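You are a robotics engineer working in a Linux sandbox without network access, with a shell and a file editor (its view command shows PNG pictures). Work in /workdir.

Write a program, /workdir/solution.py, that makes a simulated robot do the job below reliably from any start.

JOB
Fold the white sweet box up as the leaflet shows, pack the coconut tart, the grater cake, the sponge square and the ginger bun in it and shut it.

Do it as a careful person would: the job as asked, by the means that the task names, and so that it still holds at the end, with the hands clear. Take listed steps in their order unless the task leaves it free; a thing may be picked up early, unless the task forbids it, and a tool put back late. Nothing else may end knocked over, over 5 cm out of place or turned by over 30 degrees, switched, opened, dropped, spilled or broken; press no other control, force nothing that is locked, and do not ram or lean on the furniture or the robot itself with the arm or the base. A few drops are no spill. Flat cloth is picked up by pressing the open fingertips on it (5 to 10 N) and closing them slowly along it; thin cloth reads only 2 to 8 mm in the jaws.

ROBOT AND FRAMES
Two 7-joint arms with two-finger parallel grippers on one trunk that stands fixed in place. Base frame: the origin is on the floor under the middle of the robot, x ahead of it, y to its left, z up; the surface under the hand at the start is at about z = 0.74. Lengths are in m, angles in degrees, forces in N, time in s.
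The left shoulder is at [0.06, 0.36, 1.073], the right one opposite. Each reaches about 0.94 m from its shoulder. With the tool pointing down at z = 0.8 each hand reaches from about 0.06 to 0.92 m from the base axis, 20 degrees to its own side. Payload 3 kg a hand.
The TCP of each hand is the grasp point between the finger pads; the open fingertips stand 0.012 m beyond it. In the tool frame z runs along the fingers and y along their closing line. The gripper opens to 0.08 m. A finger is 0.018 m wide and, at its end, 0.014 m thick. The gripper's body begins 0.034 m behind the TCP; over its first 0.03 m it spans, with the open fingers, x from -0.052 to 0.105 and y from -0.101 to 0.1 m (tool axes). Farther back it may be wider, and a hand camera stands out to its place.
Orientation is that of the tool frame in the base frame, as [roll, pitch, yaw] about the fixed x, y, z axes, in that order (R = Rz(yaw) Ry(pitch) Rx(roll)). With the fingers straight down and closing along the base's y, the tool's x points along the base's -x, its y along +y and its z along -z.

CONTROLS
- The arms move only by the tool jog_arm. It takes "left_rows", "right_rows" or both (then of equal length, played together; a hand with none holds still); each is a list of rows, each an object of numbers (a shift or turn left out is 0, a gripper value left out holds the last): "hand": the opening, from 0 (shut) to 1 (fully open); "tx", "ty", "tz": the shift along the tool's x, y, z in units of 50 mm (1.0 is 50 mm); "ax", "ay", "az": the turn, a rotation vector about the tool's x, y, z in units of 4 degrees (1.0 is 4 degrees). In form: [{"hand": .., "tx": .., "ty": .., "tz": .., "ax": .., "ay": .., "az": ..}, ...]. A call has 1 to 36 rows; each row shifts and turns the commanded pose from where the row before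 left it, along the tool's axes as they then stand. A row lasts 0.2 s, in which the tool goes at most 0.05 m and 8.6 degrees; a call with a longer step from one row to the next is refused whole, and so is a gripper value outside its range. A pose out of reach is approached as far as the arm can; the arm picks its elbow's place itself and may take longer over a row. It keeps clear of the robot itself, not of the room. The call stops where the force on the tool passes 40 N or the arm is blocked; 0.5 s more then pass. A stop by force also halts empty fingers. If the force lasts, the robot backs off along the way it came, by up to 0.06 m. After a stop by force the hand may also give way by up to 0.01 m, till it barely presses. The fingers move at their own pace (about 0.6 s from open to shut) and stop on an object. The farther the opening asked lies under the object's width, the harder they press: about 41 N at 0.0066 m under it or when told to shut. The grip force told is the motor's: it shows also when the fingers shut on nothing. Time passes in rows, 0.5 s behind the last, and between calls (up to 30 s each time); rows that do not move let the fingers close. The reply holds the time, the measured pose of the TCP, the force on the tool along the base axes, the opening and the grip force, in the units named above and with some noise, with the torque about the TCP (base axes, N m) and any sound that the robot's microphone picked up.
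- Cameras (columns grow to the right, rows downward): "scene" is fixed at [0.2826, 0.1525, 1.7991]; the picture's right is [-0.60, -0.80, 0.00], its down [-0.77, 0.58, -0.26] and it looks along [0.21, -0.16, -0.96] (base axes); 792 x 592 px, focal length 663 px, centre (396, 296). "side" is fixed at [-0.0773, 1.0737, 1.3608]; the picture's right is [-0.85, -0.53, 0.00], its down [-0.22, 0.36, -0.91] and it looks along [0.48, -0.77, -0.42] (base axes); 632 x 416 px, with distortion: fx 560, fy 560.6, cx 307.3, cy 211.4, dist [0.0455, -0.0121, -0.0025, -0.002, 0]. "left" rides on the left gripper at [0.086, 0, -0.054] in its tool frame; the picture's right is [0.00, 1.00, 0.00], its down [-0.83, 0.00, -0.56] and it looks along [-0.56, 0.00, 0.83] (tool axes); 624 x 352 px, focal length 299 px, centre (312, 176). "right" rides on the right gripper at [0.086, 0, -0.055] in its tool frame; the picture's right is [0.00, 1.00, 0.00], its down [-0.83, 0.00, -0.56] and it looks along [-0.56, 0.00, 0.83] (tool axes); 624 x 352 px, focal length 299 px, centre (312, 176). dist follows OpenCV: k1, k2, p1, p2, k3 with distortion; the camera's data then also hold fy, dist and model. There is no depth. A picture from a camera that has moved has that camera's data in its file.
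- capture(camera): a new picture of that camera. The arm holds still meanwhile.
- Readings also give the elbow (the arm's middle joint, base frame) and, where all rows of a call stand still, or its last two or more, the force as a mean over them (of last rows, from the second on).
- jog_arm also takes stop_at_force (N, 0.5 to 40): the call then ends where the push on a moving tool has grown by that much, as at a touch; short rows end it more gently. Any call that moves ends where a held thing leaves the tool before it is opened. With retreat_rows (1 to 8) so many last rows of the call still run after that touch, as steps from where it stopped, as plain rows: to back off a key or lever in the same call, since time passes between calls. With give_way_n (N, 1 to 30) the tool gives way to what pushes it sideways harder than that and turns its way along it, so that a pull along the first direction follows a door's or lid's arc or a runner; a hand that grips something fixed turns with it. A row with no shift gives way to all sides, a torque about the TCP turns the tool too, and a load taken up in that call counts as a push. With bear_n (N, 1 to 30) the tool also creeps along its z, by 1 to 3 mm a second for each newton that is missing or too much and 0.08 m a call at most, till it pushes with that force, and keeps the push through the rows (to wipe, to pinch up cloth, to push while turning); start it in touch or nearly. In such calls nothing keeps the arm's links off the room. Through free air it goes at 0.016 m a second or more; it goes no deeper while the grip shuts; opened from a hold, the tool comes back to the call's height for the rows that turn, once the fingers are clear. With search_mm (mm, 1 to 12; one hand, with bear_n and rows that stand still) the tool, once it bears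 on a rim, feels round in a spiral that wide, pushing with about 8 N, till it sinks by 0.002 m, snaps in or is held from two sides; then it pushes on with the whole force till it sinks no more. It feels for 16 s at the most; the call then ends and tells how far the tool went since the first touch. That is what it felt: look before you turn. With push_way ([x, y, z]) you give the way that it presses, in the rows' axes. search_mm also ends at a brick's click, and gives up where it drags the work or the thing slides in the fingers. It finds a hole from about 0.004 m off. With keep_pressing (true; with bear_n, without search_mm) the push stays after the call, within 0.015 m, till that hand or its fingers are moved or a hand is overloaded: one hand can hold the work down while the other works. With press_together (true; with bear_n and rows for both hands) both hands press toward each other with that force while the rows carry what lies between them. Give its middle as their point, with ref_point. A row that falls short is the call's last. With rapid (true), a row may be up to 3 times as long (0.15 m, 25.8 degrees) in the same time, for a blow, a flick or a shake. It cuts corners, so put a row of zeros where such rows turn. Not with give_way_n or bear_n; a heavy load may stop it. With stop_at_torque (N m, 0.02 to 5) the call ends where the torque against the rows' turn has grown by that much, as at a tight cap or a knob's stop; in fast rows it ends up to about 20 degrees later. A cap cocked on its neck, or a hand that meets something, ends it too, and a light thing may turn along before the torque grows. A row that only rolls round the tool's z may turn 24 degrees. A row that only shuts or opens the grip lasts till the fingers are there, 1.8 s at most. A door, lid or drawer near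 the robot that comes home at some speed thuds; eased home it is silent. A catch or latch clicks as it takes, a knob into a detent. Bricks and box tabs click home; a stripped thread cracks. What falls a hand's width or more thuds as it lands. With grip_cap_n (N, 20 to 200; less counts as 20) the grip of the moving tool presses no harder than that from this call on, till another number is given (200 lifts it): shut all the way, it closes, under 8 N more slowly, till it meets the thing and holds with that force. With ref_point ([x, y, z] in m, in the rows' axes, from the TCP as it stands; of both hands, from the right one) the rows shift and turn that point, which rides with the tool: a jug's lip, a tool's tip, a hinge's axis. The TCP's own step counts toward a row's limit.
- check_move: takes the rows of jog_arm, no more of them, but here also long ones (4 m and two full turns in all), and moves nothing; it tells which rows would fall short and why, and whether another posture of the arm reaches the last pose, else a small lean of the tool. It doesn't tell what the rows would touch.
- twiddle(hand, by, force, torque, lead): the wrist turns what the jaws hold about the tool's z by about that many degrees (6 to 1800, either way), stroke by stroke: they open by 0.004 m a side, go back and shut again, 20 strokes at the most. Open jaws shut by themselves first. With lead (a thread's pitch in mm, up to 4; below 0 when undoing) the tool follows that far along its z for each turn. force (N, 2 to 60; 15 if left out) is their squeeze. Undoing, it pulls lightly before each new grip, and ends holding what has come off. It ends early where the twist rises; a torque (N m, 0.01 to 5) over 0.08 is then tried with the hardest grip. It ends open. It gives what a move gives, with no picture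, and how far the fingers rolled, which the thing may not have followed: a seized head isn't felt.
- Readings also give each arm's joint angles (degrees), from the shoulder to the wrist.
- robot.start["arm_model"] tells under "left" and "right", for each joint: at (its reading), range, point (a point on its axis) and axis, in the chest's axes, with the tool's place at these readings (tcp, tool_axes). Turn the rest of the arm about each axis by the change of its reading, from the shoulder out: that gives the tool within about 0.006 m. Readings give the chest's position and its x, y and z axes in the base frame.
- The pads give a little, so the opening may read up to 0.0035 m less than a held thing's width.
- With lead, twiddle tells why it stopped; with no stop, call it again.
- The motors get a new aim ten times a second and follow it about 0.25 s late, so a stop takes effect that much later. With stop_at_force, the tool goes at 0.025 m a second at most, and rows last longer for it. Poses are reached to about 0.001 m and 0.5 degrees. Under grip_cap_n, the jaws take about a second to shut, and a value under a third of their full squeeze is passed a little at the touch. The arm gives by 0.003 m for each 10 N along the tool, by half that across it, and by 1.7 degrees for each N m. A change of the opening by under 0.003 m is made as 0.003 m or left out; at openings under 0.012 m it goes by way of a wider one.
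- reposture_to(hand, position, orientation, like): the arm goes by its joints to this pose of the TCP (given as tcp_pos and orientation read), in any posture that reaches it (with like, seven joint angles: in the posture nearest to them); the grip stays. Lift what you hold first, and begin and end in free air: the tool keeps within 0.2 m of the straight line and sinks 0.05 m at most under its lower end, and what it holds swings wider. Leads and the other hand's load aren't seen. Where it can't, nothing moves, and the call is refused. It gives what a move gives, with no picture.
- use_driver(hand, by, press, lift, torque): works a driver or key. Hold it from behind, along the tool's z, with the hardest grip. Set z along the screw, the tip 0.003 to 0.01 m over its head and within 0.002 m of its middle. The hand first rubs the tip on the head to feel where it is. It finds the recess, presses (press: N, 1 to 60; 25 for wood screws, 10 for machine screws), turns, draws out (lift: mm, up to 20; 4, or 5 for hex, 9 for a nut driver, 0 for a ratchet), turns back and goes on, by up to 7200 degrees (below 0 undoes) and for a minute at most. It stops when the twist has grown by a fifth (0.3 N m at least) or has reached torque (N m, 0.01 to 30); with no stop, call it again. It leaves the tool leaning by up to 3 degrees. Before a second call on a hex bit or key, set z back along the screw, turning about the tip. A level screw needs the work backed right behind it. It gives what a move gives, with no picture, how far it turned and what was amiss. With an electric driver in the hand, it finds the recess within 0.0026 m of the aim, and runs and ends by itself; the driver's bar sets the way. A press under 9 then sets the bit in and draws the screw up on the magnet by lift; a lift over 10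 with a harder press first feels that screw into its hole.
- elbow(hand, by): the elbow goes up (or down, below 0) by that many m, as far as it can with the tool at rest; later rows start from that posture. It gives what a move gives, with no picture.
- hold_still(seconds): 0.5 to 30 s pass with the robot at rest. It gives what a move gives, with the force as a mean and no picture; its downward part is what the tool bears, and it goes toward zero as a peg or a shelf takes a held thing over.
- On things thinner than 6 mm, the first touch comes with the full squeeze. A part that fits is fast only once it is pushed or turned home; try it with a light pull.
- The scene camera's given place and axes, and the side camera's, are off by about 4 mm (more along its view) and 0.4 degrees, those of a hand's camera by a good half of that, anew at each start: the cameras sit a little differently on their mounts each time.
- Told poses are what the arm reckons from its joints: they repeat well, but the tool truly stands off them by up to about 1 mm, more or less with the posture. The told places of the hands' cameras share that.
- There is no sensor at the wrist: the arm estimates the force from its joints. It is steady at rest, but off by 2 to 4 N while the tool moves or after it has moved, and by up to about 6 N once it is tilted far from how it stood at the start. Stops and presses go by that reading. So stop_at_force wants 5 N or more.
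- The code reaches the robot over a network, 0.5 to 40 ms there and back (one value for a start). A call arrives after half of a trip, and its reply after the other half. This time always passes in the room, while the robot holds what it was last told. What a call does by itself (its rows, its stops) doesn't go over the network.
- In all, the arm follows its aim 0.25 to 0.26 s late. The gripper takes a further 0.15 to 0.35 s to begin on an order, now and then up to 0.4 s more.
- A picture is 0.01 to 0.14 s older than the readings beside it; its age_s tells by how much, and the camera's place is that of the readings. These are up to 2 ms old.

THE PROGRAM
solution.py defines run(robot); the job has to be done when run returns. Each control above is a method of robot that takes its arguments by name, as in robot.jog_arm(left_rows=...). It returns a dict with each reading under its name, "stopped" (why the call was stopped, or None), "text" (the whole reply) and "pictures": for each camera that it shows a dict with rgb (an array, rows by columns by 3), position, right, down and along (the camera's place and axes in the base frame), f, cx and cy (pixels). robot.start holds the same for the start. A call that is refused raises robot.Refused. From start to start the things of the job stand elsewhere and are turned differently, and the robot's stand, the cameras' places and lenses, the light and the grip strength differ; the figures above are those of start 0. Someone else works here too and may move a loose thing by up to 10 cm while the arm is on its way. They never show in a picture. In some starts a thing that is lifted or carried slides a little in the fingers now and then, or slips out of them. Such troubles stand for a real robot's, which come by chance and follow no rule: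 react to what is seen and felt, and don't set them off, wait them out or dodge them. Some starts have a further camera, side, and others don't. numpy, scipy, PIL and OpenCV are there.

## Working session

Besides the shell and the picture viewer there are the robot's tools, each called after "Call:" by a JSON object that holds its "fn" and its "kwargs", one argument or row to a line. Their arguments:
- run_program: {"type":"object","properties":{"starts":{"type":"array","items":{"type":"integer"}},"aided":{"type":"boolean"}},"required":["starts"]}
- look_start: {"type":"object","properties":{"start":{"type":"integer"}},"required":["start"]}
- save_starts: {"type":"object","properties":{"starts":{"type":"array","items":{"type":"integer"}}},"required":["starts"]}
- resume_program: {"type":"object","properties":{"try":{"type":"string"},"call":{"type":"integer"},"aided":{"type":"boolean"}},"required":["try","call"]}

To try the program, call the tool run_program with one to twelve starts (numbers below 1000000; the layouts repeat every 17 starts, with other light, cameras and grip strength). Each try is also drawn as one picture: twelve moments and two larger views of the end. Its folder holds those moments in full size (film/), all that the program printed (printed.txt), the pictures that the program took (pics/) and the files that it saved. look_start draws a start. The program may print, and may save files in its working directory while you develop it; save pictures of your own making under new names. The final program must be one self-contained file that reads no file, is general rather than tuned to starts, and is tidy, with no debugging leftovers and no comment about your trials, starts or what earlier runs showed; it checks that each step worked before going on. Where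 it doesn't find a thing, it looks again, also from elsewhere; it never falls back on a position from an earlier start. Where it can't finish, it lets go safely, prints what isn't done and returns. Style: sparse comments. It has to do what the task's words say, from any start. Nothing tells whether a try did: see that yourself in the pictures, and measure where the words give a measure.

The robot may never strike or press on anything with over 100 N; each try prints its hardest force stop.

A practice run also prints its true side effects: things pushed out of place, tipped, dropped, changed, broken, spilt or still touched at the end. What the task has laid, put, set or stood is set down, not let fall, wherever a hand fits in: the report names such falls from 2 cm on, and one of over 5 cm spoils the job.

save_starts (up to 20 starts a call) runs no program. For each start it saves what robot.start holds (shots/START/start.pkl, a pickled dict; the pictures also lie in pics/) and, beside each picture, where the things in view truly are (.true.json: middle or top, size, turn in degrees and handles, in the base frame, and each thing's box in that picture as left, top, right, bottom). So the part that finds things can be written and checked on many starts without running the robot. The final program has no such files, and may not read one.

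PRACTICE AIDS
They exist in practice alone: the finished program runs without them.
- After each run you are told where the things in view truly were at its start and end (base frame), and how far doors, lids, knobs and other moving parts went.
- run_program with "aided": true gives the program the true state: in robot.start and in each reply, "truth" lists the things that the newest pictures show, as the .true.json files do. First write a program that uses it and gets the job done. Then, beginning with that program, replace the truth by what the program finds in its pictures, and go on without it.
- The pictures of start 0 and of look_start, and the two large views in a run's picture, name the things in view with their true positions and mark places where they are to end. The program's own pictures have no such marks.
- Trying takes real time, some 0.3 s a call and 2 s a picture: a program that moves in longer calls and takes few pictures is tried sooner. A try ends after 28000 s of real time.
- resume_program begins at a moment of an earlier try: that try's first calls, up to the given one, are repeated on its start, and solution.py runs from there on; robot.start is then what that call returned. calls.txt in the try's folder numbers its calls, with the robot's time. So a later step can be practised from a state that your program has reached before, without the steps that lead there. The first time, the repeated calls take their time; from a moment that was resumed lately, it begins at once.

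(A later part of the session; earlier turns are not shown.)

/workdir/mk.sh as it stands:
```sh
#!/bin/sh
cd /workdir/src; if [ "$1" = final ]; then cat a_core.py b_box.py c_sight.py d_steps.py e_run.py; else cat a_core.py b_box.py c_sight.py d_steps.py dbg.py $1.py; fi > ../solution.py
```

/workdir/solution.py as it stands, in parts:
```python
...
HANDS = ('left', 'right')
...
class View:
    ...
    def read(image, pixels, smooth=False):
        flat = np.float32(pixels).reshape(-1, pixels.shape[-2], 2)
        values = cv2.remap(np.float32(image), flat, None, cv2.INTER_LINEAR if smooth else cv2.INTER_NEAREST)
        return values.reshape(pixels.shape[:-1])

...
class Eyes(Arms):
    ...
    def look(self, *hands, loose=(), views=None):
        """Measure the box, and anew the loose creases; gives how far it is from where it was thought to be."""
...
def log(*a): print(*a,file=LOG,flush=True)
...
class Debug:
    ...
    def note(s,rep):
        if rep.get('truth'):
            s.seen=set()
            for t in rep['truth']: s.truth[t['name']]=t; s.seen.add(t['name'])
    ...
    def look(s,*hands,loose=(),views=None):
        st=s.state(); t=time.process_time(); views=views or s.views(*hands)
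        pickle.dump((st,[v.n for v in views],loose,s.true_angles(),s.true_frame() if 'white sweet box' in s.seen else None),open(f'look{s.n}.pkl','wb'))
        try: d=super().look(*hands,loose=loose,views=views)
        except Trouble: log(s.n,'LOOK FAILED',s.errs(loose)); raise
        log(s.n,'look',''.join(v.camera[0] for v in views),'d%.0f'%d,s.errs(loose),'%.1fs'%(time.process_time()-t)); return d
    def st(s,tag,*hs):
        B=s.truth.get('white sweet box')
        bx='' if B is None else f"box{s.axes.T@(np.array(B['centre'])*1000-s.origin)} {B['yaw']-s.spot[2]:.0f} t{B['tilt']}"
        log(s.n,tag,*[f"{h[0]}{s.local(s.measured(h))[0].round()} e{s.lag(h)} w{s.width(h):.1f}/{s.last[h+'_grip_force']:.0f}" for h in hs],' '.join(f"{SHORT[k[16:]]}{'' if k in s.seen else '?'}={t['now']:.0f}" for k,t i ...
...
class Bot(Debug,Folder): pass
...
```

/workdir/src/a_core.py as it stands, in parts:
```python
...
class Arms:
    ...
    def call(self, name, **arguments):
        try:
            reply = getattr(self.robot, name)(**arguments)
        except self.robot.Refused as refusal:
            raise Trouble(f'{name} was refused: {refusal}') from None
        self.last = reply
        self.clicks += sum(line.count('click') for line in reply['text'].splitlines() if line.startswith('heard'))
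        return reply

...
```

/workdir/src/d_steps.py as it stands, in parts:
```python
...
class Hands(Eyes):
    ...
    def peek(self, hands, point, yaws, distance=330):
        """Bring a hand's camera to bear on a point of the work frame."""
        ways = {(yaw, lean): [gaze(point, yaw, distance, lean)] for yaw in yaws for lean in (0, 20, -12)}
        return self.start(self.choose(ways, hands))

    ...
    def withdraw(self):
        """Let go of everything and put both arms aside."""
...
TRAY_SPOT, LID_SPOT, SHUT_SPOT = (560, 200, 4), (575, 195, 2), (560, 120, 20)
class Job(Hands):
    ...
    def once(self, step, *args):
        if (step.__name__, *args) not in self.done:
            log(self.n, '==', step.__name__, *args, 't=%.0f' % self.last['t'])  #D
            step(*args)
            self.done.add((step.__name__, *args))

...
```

```bash
cd /workdir && cat src/d_steps.py | tail -n +421; cat src/dbg.py; cat src/t_survey.py; cat src/off.py 2>/dev/null || cat off.py
```

```text
            return False
        log(self.n, 'carry', self.spot, spot)  #D
        hand, (g, up) = self.arrive(plan), handles[plan.key]
        self.seize(hand, g, 9 if walled else 2)
        self.go(hand, up, *[self.along(up, s) for s in way], self.along(g, spot), step=14, turn=3)
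        self.spot = V(*spot)
        self.note_box()
        self.let_go(hand)
        self.look(hand, 'scene')
        return True

    def nudge(self):
        """Push the flat blank by an edge to where its far side can be lifted."""
        for reach in (35, 70, 105, 150):
            for yaw, edge in ((0, 130), (-90, 188), (180, 130), (90, 338)):
                d = Rz(yaw)[:, 0]
                spot = self.spot - reach * self.axes @ d
                if self.clearance(spot) < min(self.clearance(self.spot), 0) - 40 or self.room(spot, ['stroke']) < 10:
                    continue
                push = {lean + r: [foot(*(d[:2] * (edge + 9 + k)), z, tool(yaw, lean, r), 76)
                                   for k, z in ((10, 70), (10, 5), (10, 0), (-reach, 0))]
                        for lean in (0, -12) for r in ROLLS}
                try:
                    plan = self.choose(push)
                except Trouble:
                    continue
                log(self.n, 'nudge', yaw, reach)  #D
                hand = self.arrive(plan)
                self.grip(hand, 76)
                self.go(hand, plan.poses[1])
                self.go(hand, *plan.poses[2:], step=5)
                self.spot = self.spot - reach * self.axes @ d
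                self.go(hand, moved(self.pose(hand), *(5 * d[:2]), 5), moved(self.pose(hand), dz=70))
                return self.look(hand, 'scene')
        raise Trouble('there is no room to lift the side')


# ---------------------------------------------------------------- the job

# where both arms reach best: for the tray's walls, for the lid, and for shutting
TRAY_SPOT, LID_SPOT, SHUT_SPOT = (560, 200, 4), (575, 195, 2), (560, 120, 20)


class Job(Hands):
    def __init__(self, robot):
        super().__init__(robot)
        self.done, self.packed = set(), set()

    def once(self, step, *args):
        if (step.__name__, *args) not in self.done:
            log(self.n, '==', step.__name__, *args, 't=%.0f' % self.last['t'])  #D
            step(*args)
            self.done.add((step.__name__, *args))

    def survey(self):
        self.park_both()
        views = [self.view('scene')]
        for hand, y in zip(HANDS, (250, -150)):
            self.start(self.choose({0: [self.local(gaze((560, y, self.table), 0, 500, 18))]}, [hand]))
        views += [self.view(hand) for hand in HANDS]
        self.find_top(views)
        self.find_leaflet(views)
        self.find_board(views)
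        self.search_box(self.blind(views), (self.top[0] - 20, 800), (-100, 500), (-75, 75))
        self.note_box()
        close = views[:1]
        for hand, v in zip(HANDS, (60, -40)):
            for yaws in ((-80, -55, -30), (0, 25), (80, 55, 110)):
                with suppress(Trouble):
                    close.append(self.view(self.peek([hand], (0, v, 0), yaws)))
        if self.fit(self.blind(close), calibrate=True) < 0.6:
            self.adjust(np.zeros(18))
            raise Trouble('the blank was not found')
        self.doubt = dict.fromkeys(CREASES, 0.7)
        self.note_box()
        for name in SWEETS:
            self.find_sweet(views, name)

    def lift_far_side(self):
        if self.room(self.spot, ['stroke']) < 3:
            self.nudge()
        self.hold_down('stroke', depth=9)
        hand, roll = self.begin(stroke_ways())
        for _ in range(4):
            held = self.stroke(hand, side(1, roll, 25), 48)
            self.expect('far side', 22 if held else 4)
            self.look(hand, self.holder, loose=['far side'])
            if self.angles['far side'] > 14:
                return self.let_go(self.holder)
        raise Trouble('the far side slips off the pad')

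    def fold_side(self, s):
        name = SIDES[s] + ' side'
        if self.angles[name] < 12:
            self.lift_far_side() if s > 0 else self.lift_near_side()
        hand, (roll, top) = self.begin(flip_ways(s))
        a, depth = self.flip(hand, side(s, roll), self.angles[name])
        self.expect(name, self.bend(hand, side(s, roll), a, top, depth))
        self.check(name, 52, 90, hand, 'scene')

    def lift_near_side(self):
        self.make_room(TRAY_SPOT, 'tilt', 'near flip', 'back', 'front', 'lid')
        self.hold_down('tilt', 0)
        a = self.angles['far side']
        hand, roll = self.begin(tilt_ways(a))
        crease = side(1, roll, 22)
        self.seize(hand, crease.pinch(a))
        self.swing(hand, crease, a, 90)
        self.go(hand, *[tilted(crease, t) for t in span(0, 48, 8)], step=10)
        self.wait(3)
        self.st('tilt', *HANDS)  #D
        self.go(hand, *[tilted(crease, t) for t in span(48, 24, 8)], step=15)
        holder = self.holder
        self.shift(holder, dz=30, step=6)
        self.shift(holder, -30, -60, 50)
        self.holder = None
        self.go(hand, tilted(crease, 12), tilted(crease, 2), step=15)
        self.go(hand, tilted(crease, 0), step=3)
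        self.swing(hand, crease, 90, a + 3)
        self.let_go(hand)
        self.expect('near side', 20)
        self.check('near side', 12, 45, *CAMERAS)
        self.make_room(TRAY_SPOT, 'near flip', 'back', 'front', 'lid')

    def fold_back_corners(self):
        self.make_room(TRAY_SPOT, 'back', 'front', 'lid')
        self.hold_down('back', depth=7)
        for s in SIDES:
            self.once(self.overfold_side, s)
        for s in SIDES:
            self.once(self.fold_ear, s, 1)
        self.let_go(self.holder)

    def overfold_side(self, s):
        name = SIDES[s] + ' side'
        ways = overfold_ways(s, min(self.angles[name] + 8, 80))
        hand, yaw = self.begin(ways)
        way = ways[yaw]
        self.grip(hand, 0)
        self.go(hand, way[1], step=25)
        self.go(hand, *way[2:], step=10)
        self.wait(4)
        self.st('over', hand)  #D
        back = overfold_path(s, yaw, 78)[-2:1:-1]
        self.go(hand, *back, moved(back[-1], 8 * s), step=15)
        self.shift(hand, dz=60)
        self.expect(name, 84)
        ears = [f'{SIDES[s]} {end} ear' for end in ENDS.values()]
        for ear in ears:
            self.expect(ear, -8, 5)
        self.check(name, 76, 100, hand, self.holder)

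    def fold_ear(self, s, e):
        name, top = f'{SIDES[s]} {ENDS[e]} ear', EAR_TOP[e]
        a, upright = self.angles[name], self.angles[SIDES[s] + ' side']
        hand, roll = self.begin(ear_ways(s, e, a, upright))

        def turn(a, b):
            self.go(hand, *[ear_pose(s, e, roll, c, upright) for c in span(a, b, 8)], turn=8.3)

        self.seize(hand, ear_pose(s, e, roll, a, upright), opening=36)
        turn(a - 5, top)
        self.wait(3)
        self.st('ear', hand)  #D
        self.feel(hand)
        turn(top, 0.59 * top)
        self.let_go(hand, 60)
        self.expect(name, 0.59 * top - 3)
        self.check(name, 0.59 * top - 18, 0.59 * top + 15, hand, self.holder)

    def fold_front(self):
        self.make_room(TRAY_SPOT, 'front', 'lid')
        self.hold_down('front', depth=7)
        for s in SIDES:
            self.once(self.fold_ear, s, -1)
        self.once(self.raise_front)
        self.roll_front()

    def raise_front(self):
        hand, roll = self.begin(front_ways())
        crease = front_end(roll)
        for _ in range(4):
            if self.angles['top'] + self.angles['inner'] > 16:
                break
            held = self.stroke(hand, crease, 60)
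            self.expect('top', 21 if held else 4)
            self.expect('inner', 3 if held else 0, 1)
            self.look(hand, self.holder, loose=['top'])
        else:
            raise Trouble('the front strip slips off the pad')
        self.flip(hand, crease, self.angles['top'] + self.angles['inner'])
        self.go(hand, *[end_pose(roll, 78 * t, 68 - 36 * t) for t in span(0, 1, 0.085)], step=8, turn=5)
        self.wait(3)
        self.st('front up', hand)  #D
        self.feel(hand)
        self.go(hand, *[end_pose(roll, front, 32) for front in span(78, 46, 8)], step=10)
        self.let_go(hand, 50)
        for name, a in (('front', 38), ('top', 26), ('inner', 6)):
            self.expect(name, a)
        self.check('front', 25, 70, hand, self.holder, loose=['top'])

    def roll_front(self):
        front, bend = self.angles['front'], self.angles['top'] + self.angles['inner']
        ways = roll_ways(front, bend)
        hand, roll = self.begin(ways)
        self.grip(hand, 52)
        self.go(hand, ways[roll][1], step=20)
        self.go(hand, *[roll_pose(roll, *stage) for stage in ROLL_OVER if sum(stage[:2]) > front + bend], step=6)
        self.st('rolled', hand)  #D
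        for v, width in ((-87, 40), (-82, 30), (-80, 22)):
            self.go(hand, front_wall(roll, v, 31), width=width, step=6)
            self.st('hooked', hand)  #D
        self.let_go(self.holder)
        self.go(hand, front_wall(roll, -81, 14), step=4)
        self.go(hand, front_wall(roll, -83.5, 14), width=0)
        self.wait(2)
        self.st('pinched', hand)  #D
        self.feel(hand, 9)
        self.let_go(hand, 90)
        for name, a in (('front', 90), ('top', 80), ('inner', 100), ('far side', 89), ('near side', 89),
                        ('far front ear', 90), ('near front ear', 90)):
            self.expect(name, a, 1)
        self.look(hand, 'scene')

    def click_tabs(self):
        hand, roll = self.begin(click_ways())
        self.grip(hand, 0)
        for u, z in ((0, 47), (40, 46), (-40, 46), (0, 45)):
            self.go(hand, moved(front_wall(roll, -83.5, 60), u))
            self.go(hand, moved(front_wall(roll, -83.5, z), u), step=2)
            self.wait(1)
            self.st('top', hand)  #D
            self.shift(hand, dz=14, step=6)
            if self.clicks >= 2:
                return self.shift(hand, dz=55)
        raise Trouble('the tabs do not click')

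    def fold_lid_parts(self):
        self.make_room(LID_SPOT, 'lid', 'bend')
        plan = self.pair('lid')[0]
        hand, self.grasp = self.arrive(plan), plan.poses[1]
        self.seize(hand, self.grasp, 9, 34)
        self.holder = hand
        self.once(self.fold_flap)
        for s in SIDES:
            self.once(self.fold_wing, s)
        self.raise_lid(100)
        self.let_go(hand)

    def tip(self, a, b):
        self.go(self.holder, *[tipped(self.grasp, t, t if max(a, b) > 15 else 1) for t in span(a - 0.1, b, 5)], turn=4)

    def fold_flap(self):
        """Stand the back wall up by the flap; lay it down again to bend the flap over."""
        back, lid, bend = (self.angles[name] for name in ('back', 'lid', 'flap'))
        tip = max(0, 30 - back - lid)
        hand, roll = self.begin(flap_ways(back, lid, bend))
        crease = flap(roll)
        self.tip(0, tip)
        back -= tip / 10
        self.seize(hand, flap_pose(roll, back, lid, bend, tip), opening=76, back=50)
        steps = span(0, 1, 0.06)
        self.move({self.holder: [tipped(self.grasp, tip * (1 - t), tip * (1 - t)) for t in steps],
                   hand: [flap_pose(roll, back + (70 - back) * t, lid + (8 - lid) * t, bend + (8 - bend) * t, tip * (1 - t))
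                          for t in steps]}, step=20)
        self.go(hand, *[flap_pose(roll, a, 8, 8) for a in span(70, 90, 5)], step=20)
        self.wait(1)
        self.st('back up', *HANDS)  #D
        self.go(hand, *[flap_pose(roll, 90 * (1 - t), 8 * (1 - t), 8 + 62 * t) for t in steps[:-1]], step=20)
        self.go(hand, crease.pinch(70, 15), step=6)
        self.swing(hand, crease, 70, 122, 15)
        self.st('122', *HANDS)  #D
        self.feel(hand)
        self.shift(hand, dz=-4, step=3)
        self.go(hand, crease.lay(124, -32, 3, 8, 25), width=8, step=3)
        self.go(hand, crease.lay(132, -31, 4, 8, 28), crease.lay(142, -26, 5, 8, 29), step=3)
        self.go(hand, crease.lay(150, -12, 5, 16, 29), *[crease.lay(a, 0, 4, 16, 29) for a in span(150, 170, 6)],
                width=16, step=4)
        self.wait(4)
        self.st('flat', hand)  #D
        self.go(hand, *[crease.lay(a, 0, 0, 16, 29) for a in span(170, 135, 12)], step=6)
        self.shift(hand, dz=100, step=15)
        for name, a in (('flap', 100), ('back', 4), ('lid', 0)):
            self.expect(name, a, 4)
        self.check('flap', 88, 125, hand, 'scene')

    def fold_wing(self, s):
        """With the tray tipped the wing is off the table; the jaws close on it as the tray comes down."""
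        name = SIDES[s] + ' wing'
        hand, roll = self.begin(wing_ways(s))
        crease = wing(s, roll)
        pinch = crease.pinch(70, 15)
        self.grip(hand, 50)
        self.tip(0, 12)
        self.go(hand, moved(pinch, 16 * s, 0, 70), moved(pinch, 16 * s), step=15)
        self.go(hand, moved(pinch, 8 * s), step=4)
        self.go(hand, moved(pinch, 4 * s), width=28, step=3)
        self.st('half', hand)  #D
        self.move({self.holder: [self.grasp], hand: [pinch]}, step=6, turn=4, widths={hand: 0})
        self.wait(0.5)
        self.st('down', *HANDS)  #D
        self.feel(hand)
        self.expect(name, self.bend(hand, crease, 70, 122, 15))
        self.check(name, 58, 100, hand, 'scene')

    def raise_lid(self, top):
        """Push the lid up from behind, let its creases take a set and ease it back."""
        total = self.angles['back'] + self.angles['lid']
        tip = 30 if total < 22 else 0
        start = total - 22 if tip else total - 12
        ways = raise_ways(start, tip, top)
        hand, _ = self.begin(ways)
        self.grip(hand, 0)
        if tip:
            self.tip(0, tip)
        self.go(hand, behind(start, tip), step=20)
        self.go(hand, *[behind(a, tip) for a in span(start, total + 8, 5)], step=15)
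        if tip:
            self.move({self.holder: [tipped(self.grasp, t, t) for t in span(tip, 0, 4)],
                       hand: [behind(total + 45 - t * 37 / tip, t) for t in span(tip, 0, 4)]}, step=15)
        self.go(hand, *[behind(a) for a in span(total + 8 + 37 * bool(tip), top, 6)], step=15)
        self.wait(4)
        self.st('raised', *HANDS)  #D
        rest = 0.75 * top - 38
        self.go(hand, *[behind(a) for a in span(top, rest - 10, 6)], step=15)
        self.shift(hand, dv=75, dz=30)
        self.expect('back', 0.75 * rest, 6)
        self.expect('lid', 0.25 * rest, 6)
        self.check('back', 15, 90, 'scene', hand, self.holder, loose=['lid'])

    def bend_lid(self):
        self.make_room(SHUT_SPOT, 'bend', 'shut')
        plan = self.pair('bend')[0]
        hand = self.arrive(plan)
        self.grip(hand, 40)
        self.go(hand, moved(plan.poses[1], dz=6))
        self.holder = hand
        self.go(hand, moved(plan.poses[1], dz=-4), step=3)
        self.st('rim', hand)  #D
        self.raise_lid(135)
        self.let_go(hand)
        self.make_room(SHUT_SPOT, 'shut')

    def pack_ways(self, name):
        """Ways to take a sweet from where it stands to its place in the box."""
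        point, turn = self.sweets[name]
        point, (u, v) = self.local((point, np.eye(3)))[0], SWEETS[name][2]
        ways = {}
        for grasp in turn - self.spot[2] + np.arange(0, 360, 90):
            for place in (45, 225) if u * v > 0 else (135, -45):
                if v < 0 or sind(place) > 0:
                    g, d = (point + V(0, 0, 20), tool(grasp)), (V(u, v, 23), tool(place))
                    ways[round(grasp), place] = [(V(*g[0][:2], 110), g[1]), g, (V(*g[0][:2], 90), g[1]), moved(d, dz=67), d]
        return ways

    def locate(self, name):
        """Find a sweet, from ever more places."""
        self.things.pop(name, None)
        views = self.views('scene', *HANDS)
        if self.find_sweet(views, name):
            return
        self.park_both()
        views = self.views('scene')
        for hand, y in (('right', -200), ('left', 200)):
            if self.find_sweet(views, name):
                return
            self.start(self.choose({0: [self.local(gaze((600, y, self.table), 0, 450, 18))]}, [hand]))
            views = self.views(hand)
        if not self.find_sweet(views, name):
            raise Trouble(f'the {name} was not found')

    def pack(self, name):
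        if name not in self.sweets:
            self.locate(name)
        near = ('board', *SWEETS)
        for _ in range(4):
            plan, was = self.choose(self.pack_ways(name), near=near), self.sweets.pop(name)
            hand = self.start(plan)
            self.grip(hand, 68)
            if not self.find_sweet(self.views(hand), name, was[0]):
                self.locate(name)
            log(self.n, 'sweet', self.sweet_error(name))  #D
            if self.in_box(self.sweets[name][0]):
                return self.packed.add(name)
            if np.linalg.norm(self.sweets[name][0] - was[0]) < 12:
                break
        else:
            raise Trouble(f'the {name} does not stay put')
        ways = self.pack_ways(name)
        above, grasp, lifted, over, place = min(ways.values(), key=lambda way: sum(
            np.abs(way[k][1] - plan.poses[k][1]).sum() for k in (1, 4)))
        self.go(hand, above, grasp, step=18)
        point = self.sweets.pop(name)[0]
        self.take(hand, name)
        self.go(hand, lifted, step=15)
        self.go(hand, over, step=30)
        self.st('over', hand)  #D
        if self.last[hand + '_grip_force'] < 0.5:
            raise Trouble(f'the {name} slipped out')
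        self.look(hand, 'scene')
        self.go(hand, over, moved(place, dz=8), step=18)
        self.go(hand, moved(place, dz=0.5), step=3)
        self.st('placed', hand)  #D
        self.grip(hand, self.width(hand) + 12)
        self.shift(hand, dz=85, step=20)
        if not (self.find_sweet(self.views(hand), name, self.world(place)[0]) and self.in_box(self.sweets[name][0])):
            raise Trouble(f'the {name} is not in the box')
        log(self.n, 'sweet', self.sweet_error(name))  #D
        self.packed.add(name)

    def take(self, hand, name):
        """Close the jaws bit by bit till they hold the sweet lightly."""
        for width in SWEETS[name][1]:
            self.grip(hand, width)
            self.wait(0.5)
            log(self.n, 'take', width, self.width(hand), self.last[hand + '_grip_force'])  #D
            if self.last[hand + '_grip_force'] > 1.2:
                return
        raise Trouble(f'the {name} is not between the jaws')

    def fold_lid_in(self):
        """Both hands press the wings in and take the lid down till the wings are inside the walls."""
        self.make_room(SHUT_SPOT, 'shut')
        self.park_both()
        self.peek(HANDS, (0, 130, 70), (20, -20, 50), 380)
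        self.look(*CAMERAS, loose=['back', 'lid'])
        back, lid = self.angles['back'], self.angles['lid']
        plans = self.choose_pair('right', cheek_ways(-1, back, lid), cheek_ways(1, back, lid), together=True)
        self.start(plans[0])
        self.start(plans[1], True)
        if self.look(*CAMERAS) > 20:
            raise Trouble('the box has been moved')

        def both(stages, **options):
            self.move({plan.hand: [cheek(s, *stage, plan.key) for stage in stages] for s, plan in zip((-1, 1), plans)}, **options)

        back, lid = self.angles['back'], self.angles['lid']
        both([(back, lid, 115)], widths=dict.fromkeys(HANDS, 0), step=15)
        both([(back, lid, 96)], step=10)
        both([(back, lid, 77.5)], step=3)
        self.st('squeezed', *HANDS)  #D
        for stage in LID_PATH:
            if sum(stage) > back + lid + 8:
                both([(*stage, 77.5)], step=8)
                self.st('path', *HANDS)  #D
        both([(*LID_PATH[-1], 100)], step=8)
        self.move({hand: [moved(self.pose(hand), dz=70)] for hand in HANDS})
        for name, a in (('back', 90), ('lid', 67), ('far wing', 90), ('near wing', 90)):
            self.expect(name, a)
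        self.check('lid', 52, 95, *CAMERAS, loose=['back'])

    def shut_lid(self):
        lid = min(self.angles['lid'], 85)
        hand, yaw = self.begin(press_ways(lid))
        self.grip(hand, 0)
        self.go(hand, moved(lid_press(lid, yaw), dz=12), step=20)
        self.go(hand, *[lid_press(a, yaw) for a in span(lid - 4, 91.5, 4)], step=3)
        self.wait(4)
        self.st('pressed', hand)  #D
        self.shift(hand, dz=80)
        self.expect('lid', 90)
        self.expect('flap', 92)
        self.peek([hand], (0, -40, 40), (60, 30, 0), 300)
        self.check('lid', 87, 95, hand, 'scene')

    def steps(self):
        return [(self.survey,), (self.fold_side, 1), (self.fold_side, -1), (self.fold_back_corners,), (self.fold_front,),
                (self.click_tabs,), (self.fold_lid_parts,), (self.bend_lid,), *[(self.pack, name) for name in SWEETS],
                (self.fold_lid_in,), (self.shut_lid,)]

import pickle,time,copy
np.set_printoptions(suppress=True, precision=1, linewidth=200)
LOG=open('log.txt','w')
def log(*a): print(*a,file=LOG,flush=True)
SHORT={'right side':'RS','left side':'LS','right back ear':'RB','left back ear':'LB','right front ear':'RF','left front ear':'LF','front wall':'FW','wall top':'WT','inner wall':'IW','back wall':'BW','lid':'LID','lid flap':'FL','right lid wing':'RW','left lid wing':'LW'}
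MINE={'far side':'RS','near side':'LS','far back ear':'RB','near back ear':'LB','far front ear':'RF','near front ear':'LF','front':'FW','top':'WT','inner':'IW','back':'BW','lid':'LID','flap':'FL','far wing':'RW','near wing':'LW'}
KEEP=('spot','angles','doubt','fix','things','top','sweets','table','done','packed','holder','clicks','grasp')
class Debug:
    truth={}; seen=set(); n=0; pics=0
    def note(s,rep):
        if rep.get('truth'):
            s.seen=set()
            for t in rep['truth']: s.truth[t['name']]=t; s.seen.add(t['name'])
    def call(s,name,**kw):
        try: rep=super().call(name,**kw)
        except Trouble as t: s.n+=1; log(s.n,'REFUSED',t); raise
        s.n+=1; s.note(rep)
        extra=[l for l in rep['text'].split('\n') if l.strip() and not l.startswith(('t:','left_','right_','chest','stopped','left joints','right joints','picture','stops so far'))]
        if name=='capture': extra=[]; s.rep=rep; s.pics+=1
        if extra or rep['stopped']: log(s.n,name,'TEXT',extra,'STOP',rep['stopped'])
        if name=='reposture_to':
            d=np.abs(s.joints(kw['hand'])-kw['like']).max()
            if d>8: log(s.n,'repost',kw['hand'],s.joints(kw['hand']),V(*kw['like']))
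        return rep
    def state(s): return copy.deepcopy({k:getattr(s,k) for k in KEEP if hasattr(s,k)})
    def view(s,camera):
        v=super().view(camera); v.n=s.n
        pic=dict(s.rep['pictures'][camera]); pic['rgb']=cv2.imencode('.png',pic['rgb'])[1]
        pickle.dump(({k:x for k,x in s.last.items() if k not in ('pictures','text','truth')},camera,pic),open(f'v{s.n}.pkl','wb'))
        return v
    def true_angles(s): return {m:s.truth[k]['now'] for m,c in MINE.items() for k in ['white sweet box '+{v:k for k,v in SHORT.items()}[c]] if k in s.seen}
    def true_frame(s):
        B=s.truth['white sweet box']; x,y=np.array(B['centre'][:2])*1000; yaw=B['yaw']; ys=[]
        for a,b_,off in (('left side','right side',0),('front wall','back wall',-90)):
            a,b_='white sweet box '+a,'white sweet box '+b_
            if a in s.seen and b_ in s.seen:
                d=np.array(s.truth[b_]['pivot'])-s.truth[a]['pivot']; ys.append(np.degrees(np.arctan2(d[1],d[0]))+off)
        return V(x,y,np.mean([yaw]+[q for q in ys if abs(q-yaw)<1]))
    def fit(s,views,*a,**k):
        s.used=views; s.share=super().fit(views,*a,**k); return s.share
    def errs(s,loose=()):
        T=s.true_angles()
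        e='' if 'white sweet box' not in s.seen else s.spot-s.true_frame()
        return f"sh{s.share:.2f} {s.spot.round()} err{e} "+' '.join(f"{MINE[c]}={a:.0f}"+(f"({T[c]:.0f})" if c in T else '')+(f"~{s.spread[c]:.1f}" if c in loose else '') for c,a in s.angles.items() if c in loose or abs(a-T.get(c,a))>4)
    def look(s,*hands,loose=(),views=None):
        st=s.state(); t=time.process_time(); views=views or s.views(*hands)
        pickle.dump((st,[v.n for v in views],loose,s.true_angles(),s.true_frame() if 'white sweet box' in s.seen else None),open(f'look{s.n}.pkl','wb'))
        try: d=super().look(*hands,loose=loose,views=views)
        except Trouble: log(s.n,'LOOK FAILED',s.errs(loose)); raise
        log(s.n,'look',''.join(v.camera[0] for v in views),'d%.0f'%d,s.errs(loose),'%.1fs'%(time.process_time()-t)); return d
    def st(s,tag,*hs):
        B=s.truth.get('white sweet box')
        bx='' if B is None else f"box{s.axes.T@(np.array(B['centre'])*1000-s.origin)} {B['yaw']-s.spot[2]:.0f} t{B['tilt']}"
        log(s.n,tag,*[f"{h[0]}{s.local(s.measured(h))[0].round()} e{s.lag(h)} w{s.width(h):.1f}/{s.last[h+'_grip_force']:.0f}" for h in hs],' '.join(f"{SHORT[k[16:]]}{'' if k in s.seen else '?'}={t['now']:.0f}" for k,t in s.truth.items() if 'now' in t and abs(t['now'])>1.4),bx)
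    def cap(s,c): return s.call('capture',camera=c)['pictures'][c]
    def start(s,plan,busy=False):
        log(s.n,'plan',plan.hand[0],plan.key,'room %.0f'%plan.room)
        return super().start(plan,busy)
    def sweet_error(s,name):
        p,y=s.sweets[name]; T=s.truth.get(name)
        return (name,s.local((p,np.eye(3)))[0])+((p[:2]-1000*V(*T['centre'][:2]),round((y-T['yaw']+45)%90-45),T['centre'][2],T.get('tilt')) if name in s.seen else ())
    def once(s,step,*args):
        pickle.dump((s.state(),s.aim),open(f'state{s.n}.pkl','wb')); super().once(step,*args)
    def make_room(s,*a):
        t=time.process_time(); super().make_room(*a); log(s.n,'make_room',a[1],'%.1fs'%(time.process_time()-t))
class Bot(Debug,Job): pass
class Bot(Debug,Folder): pass
def run(robot):
    b=Bot(robot); b.note(robot.start)
    try:
        t=time.process_time(); b.survey(); log(b.errs(),time.process_time()-t,b.last['t']); log(b.fix); log(b.edge,{k:v[0] for k,v in b.things.items()})
        log({k:(p[:2]-1000*V(*b.truth[k]['centre'][:2]),(y-b.truth[k]['yaw']+45)%90-45) for k,(p,y) in b.sweets.items()})
        pickle.dump((b.state(),b.truth,b.true_frame()),open('end.pkl','wb'))
    except Trouble as t:
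        log('TROUBLE',t); b.st('halt','left','right')
import sys,pickle,time,json,os; sys.path.insert(0,'/workdir/dev')
os.environ['OPENBLAS_NUM_THREADS']='1'
from starts import truth
for f in ('a_core','b_box','c_sight','d_steps'):
    if os.path.exists(f'/workdir/src/{f}.py'): exec(compile(open(f'/workdir/src/{f}.py').read(),f'/workdir/src/{f}.py','exec'))
np.set_printoptions(suppress=True, precision=1, linewidth=200)
BOX=[(533,143,5),(382,224,-16),(517,191,50),(500,208,-7),(650,253,14),(615,233,-31),(603,341,6),(593,156,24),(594,172,26),(636,156,10),(635,219,5),(574,115,11),(570,195,19),(597,219,11),(564,172,41),(601,178,-2),(609,234,-19)]
log=lambda *a: None
def bot(i,cls=None):
    class R:
        start=pickle.load(open(f'/workdir/shots/{i}/start.pkl','rb'))
        Refused=KeyError
        def capture(camera): return R.start
    return (cls or Eyes)(R)
def draw(b,view,rgb,k=2,reach=3):
    im=rgb[...,::-1].copy(); im[~view.clear]//=2; im=cv2.resize(im,None,fx=k,fy=k,interpolation=cv2.INTER_CUBIC)
    T=b.rim(np.r_[b.spot,list(b.angles.values())][None]); pts=np.einsum('nij,nkj->nki',T[0,RIM_PANEL],RIM)
    for P in b.solids(b.angles):
        n=len(P)//2; cv2.polylines(im,[np.int32((view.project(P[n:])[0]+.5)*k*8)],True,(255,200,0),1,cv2.LINE_AA,3)
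    i,p,nr,sc=view.outline(pts,b.solids(b.angles))
    if len(i):
      m=view.edges(p,nr,np.clip(reach*sc,2,22))
      for q,n,d,s in zip(p,nr,m,sc):
        col=(255,0,255) if np.isnan(d) else (0,255,0) if abs(d/s)<2.5*np.hypot(.7,.5/s) else (0,255,255)
        cv2.circle(im,tuple(map(int,(q+.5+n*np.nan_to_num(d))*k)),2,col,-1)
    return im
import glob
def load_view(b,d,n):
    last,camera,pic=pickle.load(open(f'{d}/v{n}.pkl','rb')); pic=dict(pic); pic['rgb']=cv2.imdecode(pic['rgb'],1)
    class R:
        Refused=KeyError
        def capture(camera): return {**last,'text':'','pictures':{camera:pic}}
    b.robot=R; v=b.view(camera); v.rgb=pic['rgb']; v.n=n; return v
def nums(d,pre='v'): return sorted(int(os.path.basename(f)[len(pre):-4]) for f in glob.glob(f'{d}/{pre}[0-9]*.pkl'))
def restore(st):
    b=bot(0,Job)
    for k,v in st.items(): setattr(b,k,v)
    return b
def show(b,views,k=1,cols=2,reach=3,out='/tmp/m.png'):
    ims=[draw(b,v,v.rgb,k,reach) for v in views]; H=max(a.shape[0] for a in ims); W=max(a.shape[1] for a in ims)
    ims=[cv2.copyMakeBorder(a,0,H-a.shape[0],0,W-a.shape[1],0) for a in ims]
    while len(ims)%cols: ims.append(ims[0]*0)
    cv2.imwrite(out,np.vstack([np.hstack(ims[i:i+cols]) for i in range(0,len(ims),cols)]))
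```

```bash
cd /workdir && cat > src/e_run.py <<'EOF'


def run(robot):
    Job(robot).work()
EOF
cat >> src/d_steps.py <<'EOF'

    def recover(self):
        """Let go, and find out how things stand now."""
        self.withdraw()
        if self.top:
            views = self.views('scene')
            for hand, yaws in zip(HANDS, ((-40, -70), (50, 20))):
                with suppress(Trouble):
                    views += self.views(self.peek([hand], (0, 40, 20), yaws, 400))
            self.look(views=views, loose=self.worked)

    def attempt(self, step, *args):
        for tries in range(TRIES):
            try:
                if tries:
                    self.recover()
                self.once(step, *args)
                return True
            except Trouble as trouble:
                print(f'{step.__name__}: {trouble}')
                log(self.n, 'TROUBLE', trouble)  #D
                self.st('halt', *HANDS)  #D
        return False

    def work(self):
        steps = self.steps()
        while steps and self.attempt(*steps[0]):
            steps.pop(0)
        with suppress(Trouble):
            self.withdraw()
        print('Not done: ' + ', '.join(' '.join([step.__name__, *map(str, args)]) for step, *args in steps) if steps else 'Done.')
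EOF
python - <<'EOF'
import re
p='/workdir/src/d_steps.py'; s=open(p).read()
s=s.replace("TRAY_SPOT, LID_SPOT, SHUT_SPOT = (560, 200, 4), (575, 195, 2), (560, 120, 20)\n","TRAY_SPOT, LID_SPOT, SHUT_SPOT = (560, 200, 4), (575, 195, 2), (560, 120, 20)\nTRIES = 4\n")
s=s.replace("self.done, self.packed = set(), set()","self.done, self.packed, self.worked = set(), set(), ()")
open(p,'w').write(s)
EOF
cat > src/t_all.py <<'EOF'
TRIES=1
RESUME=None
def run(robot):
    b=Bot(robot); b.note(robot.start)
    if RESUME:
        import base64
        n,blob=RESUME; st,aim=pickle.loads(base64.b64decode(blob)); b.n=n
        for k,v in st.items(): setattr(b,k,v)
        if b.holder:
            h=b.holder; p,R=b.aim[h]; b.aim[h]=aim[h]
        prep(b)
    if TRIES==1: b.withdraw=lambda: None
    b.work()
    log('END t=%.0f pics %d'%(b.last['t'],b.pics))
def prep(b): pass
EOF
cat > res.sh <<'EOF'
#!/bin/sh
# res.sh rundir n [tries]: build a test program that goes on from state<n>.pkl
cd /workdir; ./mk.sh t_all
python - "$@" <<'PY'
import sys,base64
d,n=sys.argv[1:3]; t=sys.argv[3] if len(sys.argv)>3 else 1
open('/workdir/solution.py','a').write(f"\nTRIES={t}\nRESUME=({n},{base64.b64encode(open(f'{d}/state{n}.pkl','rb').read())!r})\n")
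PY
EOF
chmod +x res.sh; ./mk.sh t_all; python -c "import ast;ast.parse(open('solution.py').read())"; cat lg.sh
```

```text
#!/bin/sh
cd /workdir; d=$(ls -d runs/* | tail -1); echo $d; cut -c1-${1:-220} $d/log.txt; grep -A12 Traceback $d/printed.txt | tail -12; date +%T
```

Call:
{"fn": "run_program", "kwargs": {
  "starts": [3],
  "aided": true
}}

```text
start 3: the program crashed; ended at 6 s after 3 calls; force stops 0; side effects: none; picture: runs/085_start3/film.png
truly, at the start (base frame, m): white sweet box middle [0.5, 0.208, 0.741], turned -7.0 degrees; coconut tart middle [0.635, -0.133, 0.762], turned 162.0 degrees; white sweet box inside top [0.501, 0.21, 0.743], turned -7.0 degrees; grater cake middle [0.609, -0.211, 0.762], turned 166.0 degrees; sponge square middle [0.583, -0.288, 0.762], turned 157.0 degrees; ginger bun middle [0.557, -0.366, 0.762], turned 162.0 degrees; cooling board middle [0.596, -0.249, 0.746], turned 162.0 degrees; white sweet box right side middle [0.606, 0.195, 0.741], turned to 0.0 degrees (shut 90.0, open 0.0); white sweet box right back ear middle [0.62, 0.304, 0.741], turned to 0.0 degrees (shut 90.0, open 0.0); white sweet box right front ear middle [0.592, 0.083, 0.741], turned to -0.0 degrees (shut 90.0, open 0.0); leaflet middle [0.872, 0.054, 0.873], turned -83.0 degrees; white sweet box back wall middle [0.514, 0.318, 0.741], turned to -0.0 degrees (shut 90.0, open 0.0); white sweet box front wall middle [0.486, 0.098, 0.741], turned to -0.0 degrees (shut 90.0, open 0.0); white sweet box wall top middle [0.483, 0.07, 0.741], turned to -0.0 degrees (shut 90.0, open 0.0); white sweet box right lid wing middle [0.623, 0.415, 0.741], turned to 0.0 degrees (shut 90.0, open 0.0); white sweet box inner wall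 middle [0.48, 0.043, 0.741], turned to 0.0 degrees (shut 90.0, open 0.0)
truly, at the end (base frame, m): white sweet box middle [0.5, 0.208, 0.741], turned -7.0 degrees; coconut tart middle [0.635, -0.133, 0.762], turned 162.0 degrees; white sweet box inside top [0.501, 0.21, 0.743], turned -7.0 degrees; grater cake middle [0.609, -0.211, 0.762], turned 166.0 degrees; sponge square middle [0.583, -0.288, 0.762], turned 157.0 degrees; ginger bun middle [0.557, -0.366, 0.762], turned 162.0 degrees; white sweet box lid flap middle [0.541, 0.524, 0.741], turned to 0.0 degrees (shut 90.0, open 0.0); white sweet box left lid wing middle [0.433, 0.439, 0.741], turned to 0.0 degrees (shut 90.0, open 0.0); white sweet box lid middle [0.528, 0.423, 0.741], turned to 0.0 degrees (shut 90.0, open 0.0); white sweet box right lid wing middle [0.623, 0.415, 0.741], turned to 0.0 degrees (shut 90.0, open 0.0)
truly, parts that move: white sweet box right side turns from 90 (shut) to 0 (open) degrees: 0 at the start, 0 to 0 on the way, 0 at the end; white sweet box right back ear turns from 90 (shut) to 0 (open) degrees: 0 at the start, 0 to 0 on the way, 0 at the end; white sweet box right front ear turns from 90 (shut) to 0 (open) degrees: -0 at the start, -0 to -0 on the way, -0 at the end; white sweet box back wall turns from 90 (shut) to 0 (open) degrees: -0 at the start, -0 to -0 on the way, -0 at the end; white sweet box front wall turns from 90 (shut) to 0 (open) degrees: -0 at the start, -0 to -0 on the way, -0 at the end; white sweet box wall top turns from 90 (shut) to 0 (open) degrees: -0 at the start, -0 to -0 on the way, -0 at the end; white sweet box right lid wing turns from 90 (shut) to 0 (open) degrees: 0 at the start, 0 to 0 on the way, 0 at the end; white sweet box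 inner wall turns from 90 (shut) to 0 (open) degrees: 0 at the start, 0 to 0 on the way, 0 at the end
Traceback (most recent call last):
  File "solution.py", line 1843, in run
    b.work()
    ~~~~~~^^
  File "solution.py", line 1759, in work
    while steps and self.attempt(*steps[0]):
                    ~~~~~~~~~~~~^^^^^^^^^^^
  File "solution.py", line 1749, in attempt
    self.once(step, *args)
    ~~~~~~~~~^^^^^^^^^^^^^
  File "solution.py", line 1827, in once
    pickle.dump((s.state(),s.aim),open(f'state{s.n}.pkl','wb')); super().once(step,*args)
                                                                 ~~~~~~~~~~~~^^^^^^^^^^^^
  File "solution.py", line 1315, in once
    step(*args)
    ~~~~^^^^^^^
  File "solution.py", line 1320, in survey
    views = [self.view('scene')]
             ~~~~~~~~~^^^^^^^^^
  File "solution.py", line 1791, in view
    v=super().view(camera); v.n=s.n
  File "solution.py", line 646, in view
    view.hide(balls(hand, self.joints(hand))[:-8], BALL_R[:-8] + 8)
                          ~~~~~~~~~~~^^^^^^
  File "solution.py", line 210, in joints
    return V(*self.last[hand + '_joint angles'])
              ~~~~~~~~~^^^^^^^^^^^^^^^^^^^^^^^^
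KeyError: 'left_joint angles'
```

```bash
cd /workdir && sed -i 's/^        self.last = reply$/        self.last = {**self.last, **reply}/' src/a_core.py && ./mk.sh t_all && cat runs/085_start3/calls.txt | cut -c1-200
```

```text
1 3.1 s reposture_to
2 5.8 s reposture_to
3 5.8 s capture
```

Call:
{"fn": "run_program", "kwargs": {
  "starts": [3],
  "aided": true
}}

```text
start 3: the program ran to its end; ended at 200 s after 134 calls; force stops 0; side effects: sweet box inner is still touched; picture: runs/086_start3/film.png
truly, at the start (base frame, m): white sweet box middle [0.5, 0.208, 0.741], turned -7.0 degrees; coconut tart middle [0.635, -0.133, 0.762], turned 162.0 degrees; white sweet box inside top [0.501, 0.21, 0.743], turned -7.0 degrees; grater cake middle [0.609, -0.211, 0.762], turned 166.0 degrees; sponge square middle [0.583, -0.288, 0.762], turned 157.0 degrees; ginger bun middle [0.557, -0.366, 0.762], turned 162.0 degrees; cooling board middle [0.596, -0.249, 0.746], turned 162.0 degrees; white sweet box right side middle [0.606, 0.195, 0.741], turned to 0.0 degrees (shut 90.0, open 0.0); white sweet box right back ear middle [0.62, 0.304, 0.741], turned to 0.0 degrees (shut 90.0, open 0.0); white sweet box right front ear middle [0.592, 0.083, 0.741], turned to -0.0 degrees (shut 90.0, open 0.0); leaflet middle [0.872, 0.054, 0.873], turned -83.0 degrees; white sweet box back wall middle [0.514, 0.318, 0.741], turned to -0.0 degrees (shut 90.0, open 0.0); white sweet box front wall middle [0.486, 0.098, 0.741], turned to -0.0 degrees (shut 90.0, open 0.0); white sweet box wall top middle [0.483, 0.07, 0.741], turned to -0.0 degrees (shut 90.0, open 0.0); white sweet box right lid wing middle [0.623, 0.415, 0.741], turned to 0.0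 degrees (shut 90.0, open 0.0); white sweet box inner wall middle [0.48, 0.043, 0.741], turned to 0.0 degrees (shut 90.0, open 0.0)
truly, at the end (base frame, m): white sweet box middle [0.493, 0.21, 0.741], turned -6.0 degrees; coconut tart middle [0.635, -0.133, 0.762], turned 162.0 degrees; white sweet box inside top [0.493, 0.212, 0.743], turned -6.0 degrees; grater cake middle [0.609, -0.211, 0.762], turned 166.0 degrees; sponge square middle [0.583, -0.288, 0.762], turned 157.0 degrees; ginger bun middle [0.557, -0.366, 0.762], turned 162.0 degrees; white sweet box inner wall middle [0.475, 0.045, 0.741], turned to 0.1 degrees (shut 90.0, open 0.0); white sweet box wall top middle [0.478, 0.072, 0.741], turned to -0.1 degrees (shut 90.0, open 0.0); white sweet box front wall middle [0.481, 0.1, 0.741], turned to -0.0 degrees (shut 90.0, open 0.0); white sweet box right side middle [0.577, 0.202, 0.766], turned to 82.8 degrees (shut 90.0, open 0.0); white sweet box right front ear middle [0.568, 0.09, 0.765], turned to -5.8 degrees (shut 90.0, open 0.0); white sweet box left front ear middle [0.389, 0.108, 0.763], turned to 1.1 degrees (shut 90.0, open 0.0); white sweet box right back ear middle [0.591, 0.311, 0.765], turned to -6.1 degrees (shut 90.0, open 0.0); white sweet box back wall middle [0.504, 0.321, 0.742], turned to 0.0 degrees (shut 90.0, open 0.0); white sweet box left side middle [0.4, 0.22, 0.763], turned to 61.2 degrees (shut 90.0, open 0.0); white sweet box right lid wing middle [0.611, 0.42, 0.742], turned to 0.3 degrees (shut 90.0, open 0.0)
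truly, parts that move: white sweet box right side turns from 90 (shut) to 0 (open) degrees: 0 at the start, 0 to 145.2 on the way, 82.8 at the end; white sweet box right back ear turns from 90 (shut) to 0 (open) degrees: 0 at the start, -20 to 3 on the way, -6.1 at the end; white sweet box right front ear turns from 90 (shut) to 0 (open) degrees: -0 at the start, -19.7 to -0 on the way, -5.8 at the end; white sweet box back wall turns from 90 (shut) to 0 (open) degrees: -0 at the start, -0.8 to 4.2 on the way, 0 at the end; white sweet box front wall turns from 90 (shut) to 0 (open) degrees: -0 at the start, -0.1 to 1.3 on the way, -0 at the end; white sweet box wall top turns from 90 (shut) to 0 (open) degrees: -0 at the start, -0.1 to -0 on the way, -0.1 at the end; white sweet box right lid wing turns from 90 (shut) to 0 (open) degrees: 0 at the start, 0 to 0.3 on the way, 0.3 at the end; white sweet box inner wall turns from 90 (shut) to 0 (open) degrees: 0 at the start, 0 to 0.1 on the way, 0.1 at the end
fold_back_corners: the far side rests at 113 degrees
Not done: fold_back_corners, fold_front, click_tabs, fold_lid_parts, bend_lid, pack coconut tart, pack grater cake, pack sponge square, pack ginger bun, fold_lid_in, shut_lid
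```

```bash
cd /workdir && ./lg.sh
```

```text
runs/086_start3
0 == survey t=0
3 plan l 0 room 221
4 plan r 0 room 221
7 plan l (-80, 0) room 104
9 plan l (0, 0) room 45
11 plan l (80, 0) room 83
13 plan r (-55, 20) room 58
16 plan r (0, 0) room 135
18 plan r (80, 0) room 221
20 == fold_side 1 t=37
20 plan r (-45, -45, 225, 25, 180) room 29
23 look rs d1 sh0.99 [500. 206.  -7.] err[-0.2 -2.  -0. ]  0.4s
26 hold r[-48. -49.  17.] e[ 0.3 -0.3  8.7] w70.0/0  box[0.9 2.1 1. ] 0 t0
26 plan l 0 room 29
29 look lr d1 sh0.99 [500. 207.  -7.] err[-0.6 -1.1  0.1]  0.3s
32 squeeze l[98. 26. 14.] e[4.7 1.5 1.4] w61.1/5  box[-0.7  2.1  1. ] 0 t0
34 stroke l[81. 24. 49.] e[-0.1 -0.6  0. ] w60.1/0 RS=5 box[-1.8  2.9  1. ] 0 t0
38 look lr d2 sh1.00 [499. 208.  -6.] err[-0.1 -1.8  0.2] RS=4(5)~0.7 0.6s
41 squeeze l[98. 25. 15.] e[4.1 0.5 2. ] w61.4/5 RS=8 box[-1.2  2.7  1. ] 0 t0
43 stroke l[82. 25. 48.] e[ 0.8  0.1 -1. ] w60.4/2 RS=50 box[-2.3  3.6  2. ] 0 t0
47 look lr d3 sh0.78 [497. 209.  -5.] err[-1.3 -3.   0.3] RS=23(24)~2.9 0.5s
49 plan l (180, 110) room 49
56 look ls d1 sh0.95 [496. 209.  -6.] err[-1.2 -0.1  0.2]  0.4s
60 shut l[120.  -0.  30.] e[ 0.6 -0.3  4.5] w8.9/44 RS=31 box[0.2 0.1 1. ] -0 t0
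62 flip l[100.  -0.  49.] e[-0.3 -0.5  0.4] w2.3/45 RS=64 box[-2.8 -0.2  2. ] -0 t0
64 bent l[65. -1. 50.] e[ 0.  -0.7  0.3] w2.0/44 RS=108 box[-0.8  0.   2. ] 1 t0
70 look ls d2 sh0.92 [494. 208.  -6.] err[-1.2 -0.6  0.1] RS=65(61)~0.9 0.6s
70 == fold_side -1 t=109
70 make_room tilt 0.1s
70 plan r (-104, -45, 225, 25, 180) room 41
74 look rs d1 sh0.97 [494. 208.  -6.] err[-0.6 -1.4  0. ]  0.4s
77 hold r[-108.  -49.   17.] e[-0.1 -0.1  7.7] w0.0/31 RS=61 box[0.5 1.5 2. ] -0 t0
77 plan l 180 room 63
80 look lr d1 sh0.88 [493. 208.  -6.] err[-1.7 -0.5 -0.1]  0.3s
84 seize l[104.  22.  48.] e[0.3 0.4 0.7] w2.0/44 RS=65 box[1.6 0.7 2. ] -0 t0
87 tilt l[ 28.  21. 175.] e[ 0.6 -0.9  1. ] w2.0/44 r[-107.  -49.   20.] e[-0.7  0.9  9.8] w0.0/31 RS=48 RB=3 BW=4 LS=42 box[-24.6   1.   65. ] -0 t46
99 look slr d2 sh0.83 [491. 208.  -6.] err[-0.7 -1.9 -0. ] RS=65(61) LS=20(20)~0.6 0.7s
99 make_room near flip 0.3s
99 plan r (0, 110) room 49
103 look rs d1 sh0.95 [491. 208.  -6.] err[-0.8 -2.1  0.3]  0.4s
107 shut r[-119.    1.   28.] e[1.2 0.7 5.6] w9.2/44 RS=61 LS=29 box[2.6 2.4 1. ] -0 t0
109 flip r[-100.    1.   49.] e[0.1 1.  0.6] w2.3/44 RS=61 LS=64 box[3.5 3.5 2. ] -0 t0
111 bent r[-65.   1.  51.] e[-0.1  0.7  0.6] w2.0/44 RS=60 LS=109 box[0.5 3.2 2. ] -0 t0
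117 look rs d1 sh0.93 [492. 208.  -6.] err[-1.2 -2.   0.3] LS=64(61)~1.1 0.5s
117 == fold_back_corners t=175
117 make_room back 1.1s
117 plan r (0, -174, -90, 5, 180) room 31
120 look rs d1 sh0.96 [492. 208.  -6.] err[-0.6 -2.1  0.3]  0.5s
123 hold r[   0. -174.   16.] e[0.1 0.7 6.8] w70.0/0 RS=60 LS=61 box[0.4 2.2 2. ] -0 t0
123 == overfold_side 1 t=184
123 plan l -90 room 40
126 look lr d1 sh0.75 [492. 207.  -6.] err[-0.9 -3.4 -0. ]  0.3s
130 over l[62. 10. 36.] e[1.8 0.2 6. ] w0.0/34 RS=145 RB=-20 RF=-20 LS=61 box[0.5 3.5 1. ] 0 t0
134 look lr d1 sh0.61 [492. 207.  -6.] err[-0.9 -3.   0. ] RS=113(83)~14.9 0.4s
134 TROUBLE the far side rests at 113 degrees
134 halt l[106.   9. 112.] e[-0.7  0.1 -0.2] w0.0/34 r[   1. -173.   16.] e[0.2 0.9 6.8] w70.0/0 RS=83 RB=-6 RF=-6 LS=61 box[0.6 3.1 1. ] -0 t0
END t=200 pics 38
10:08:48
```

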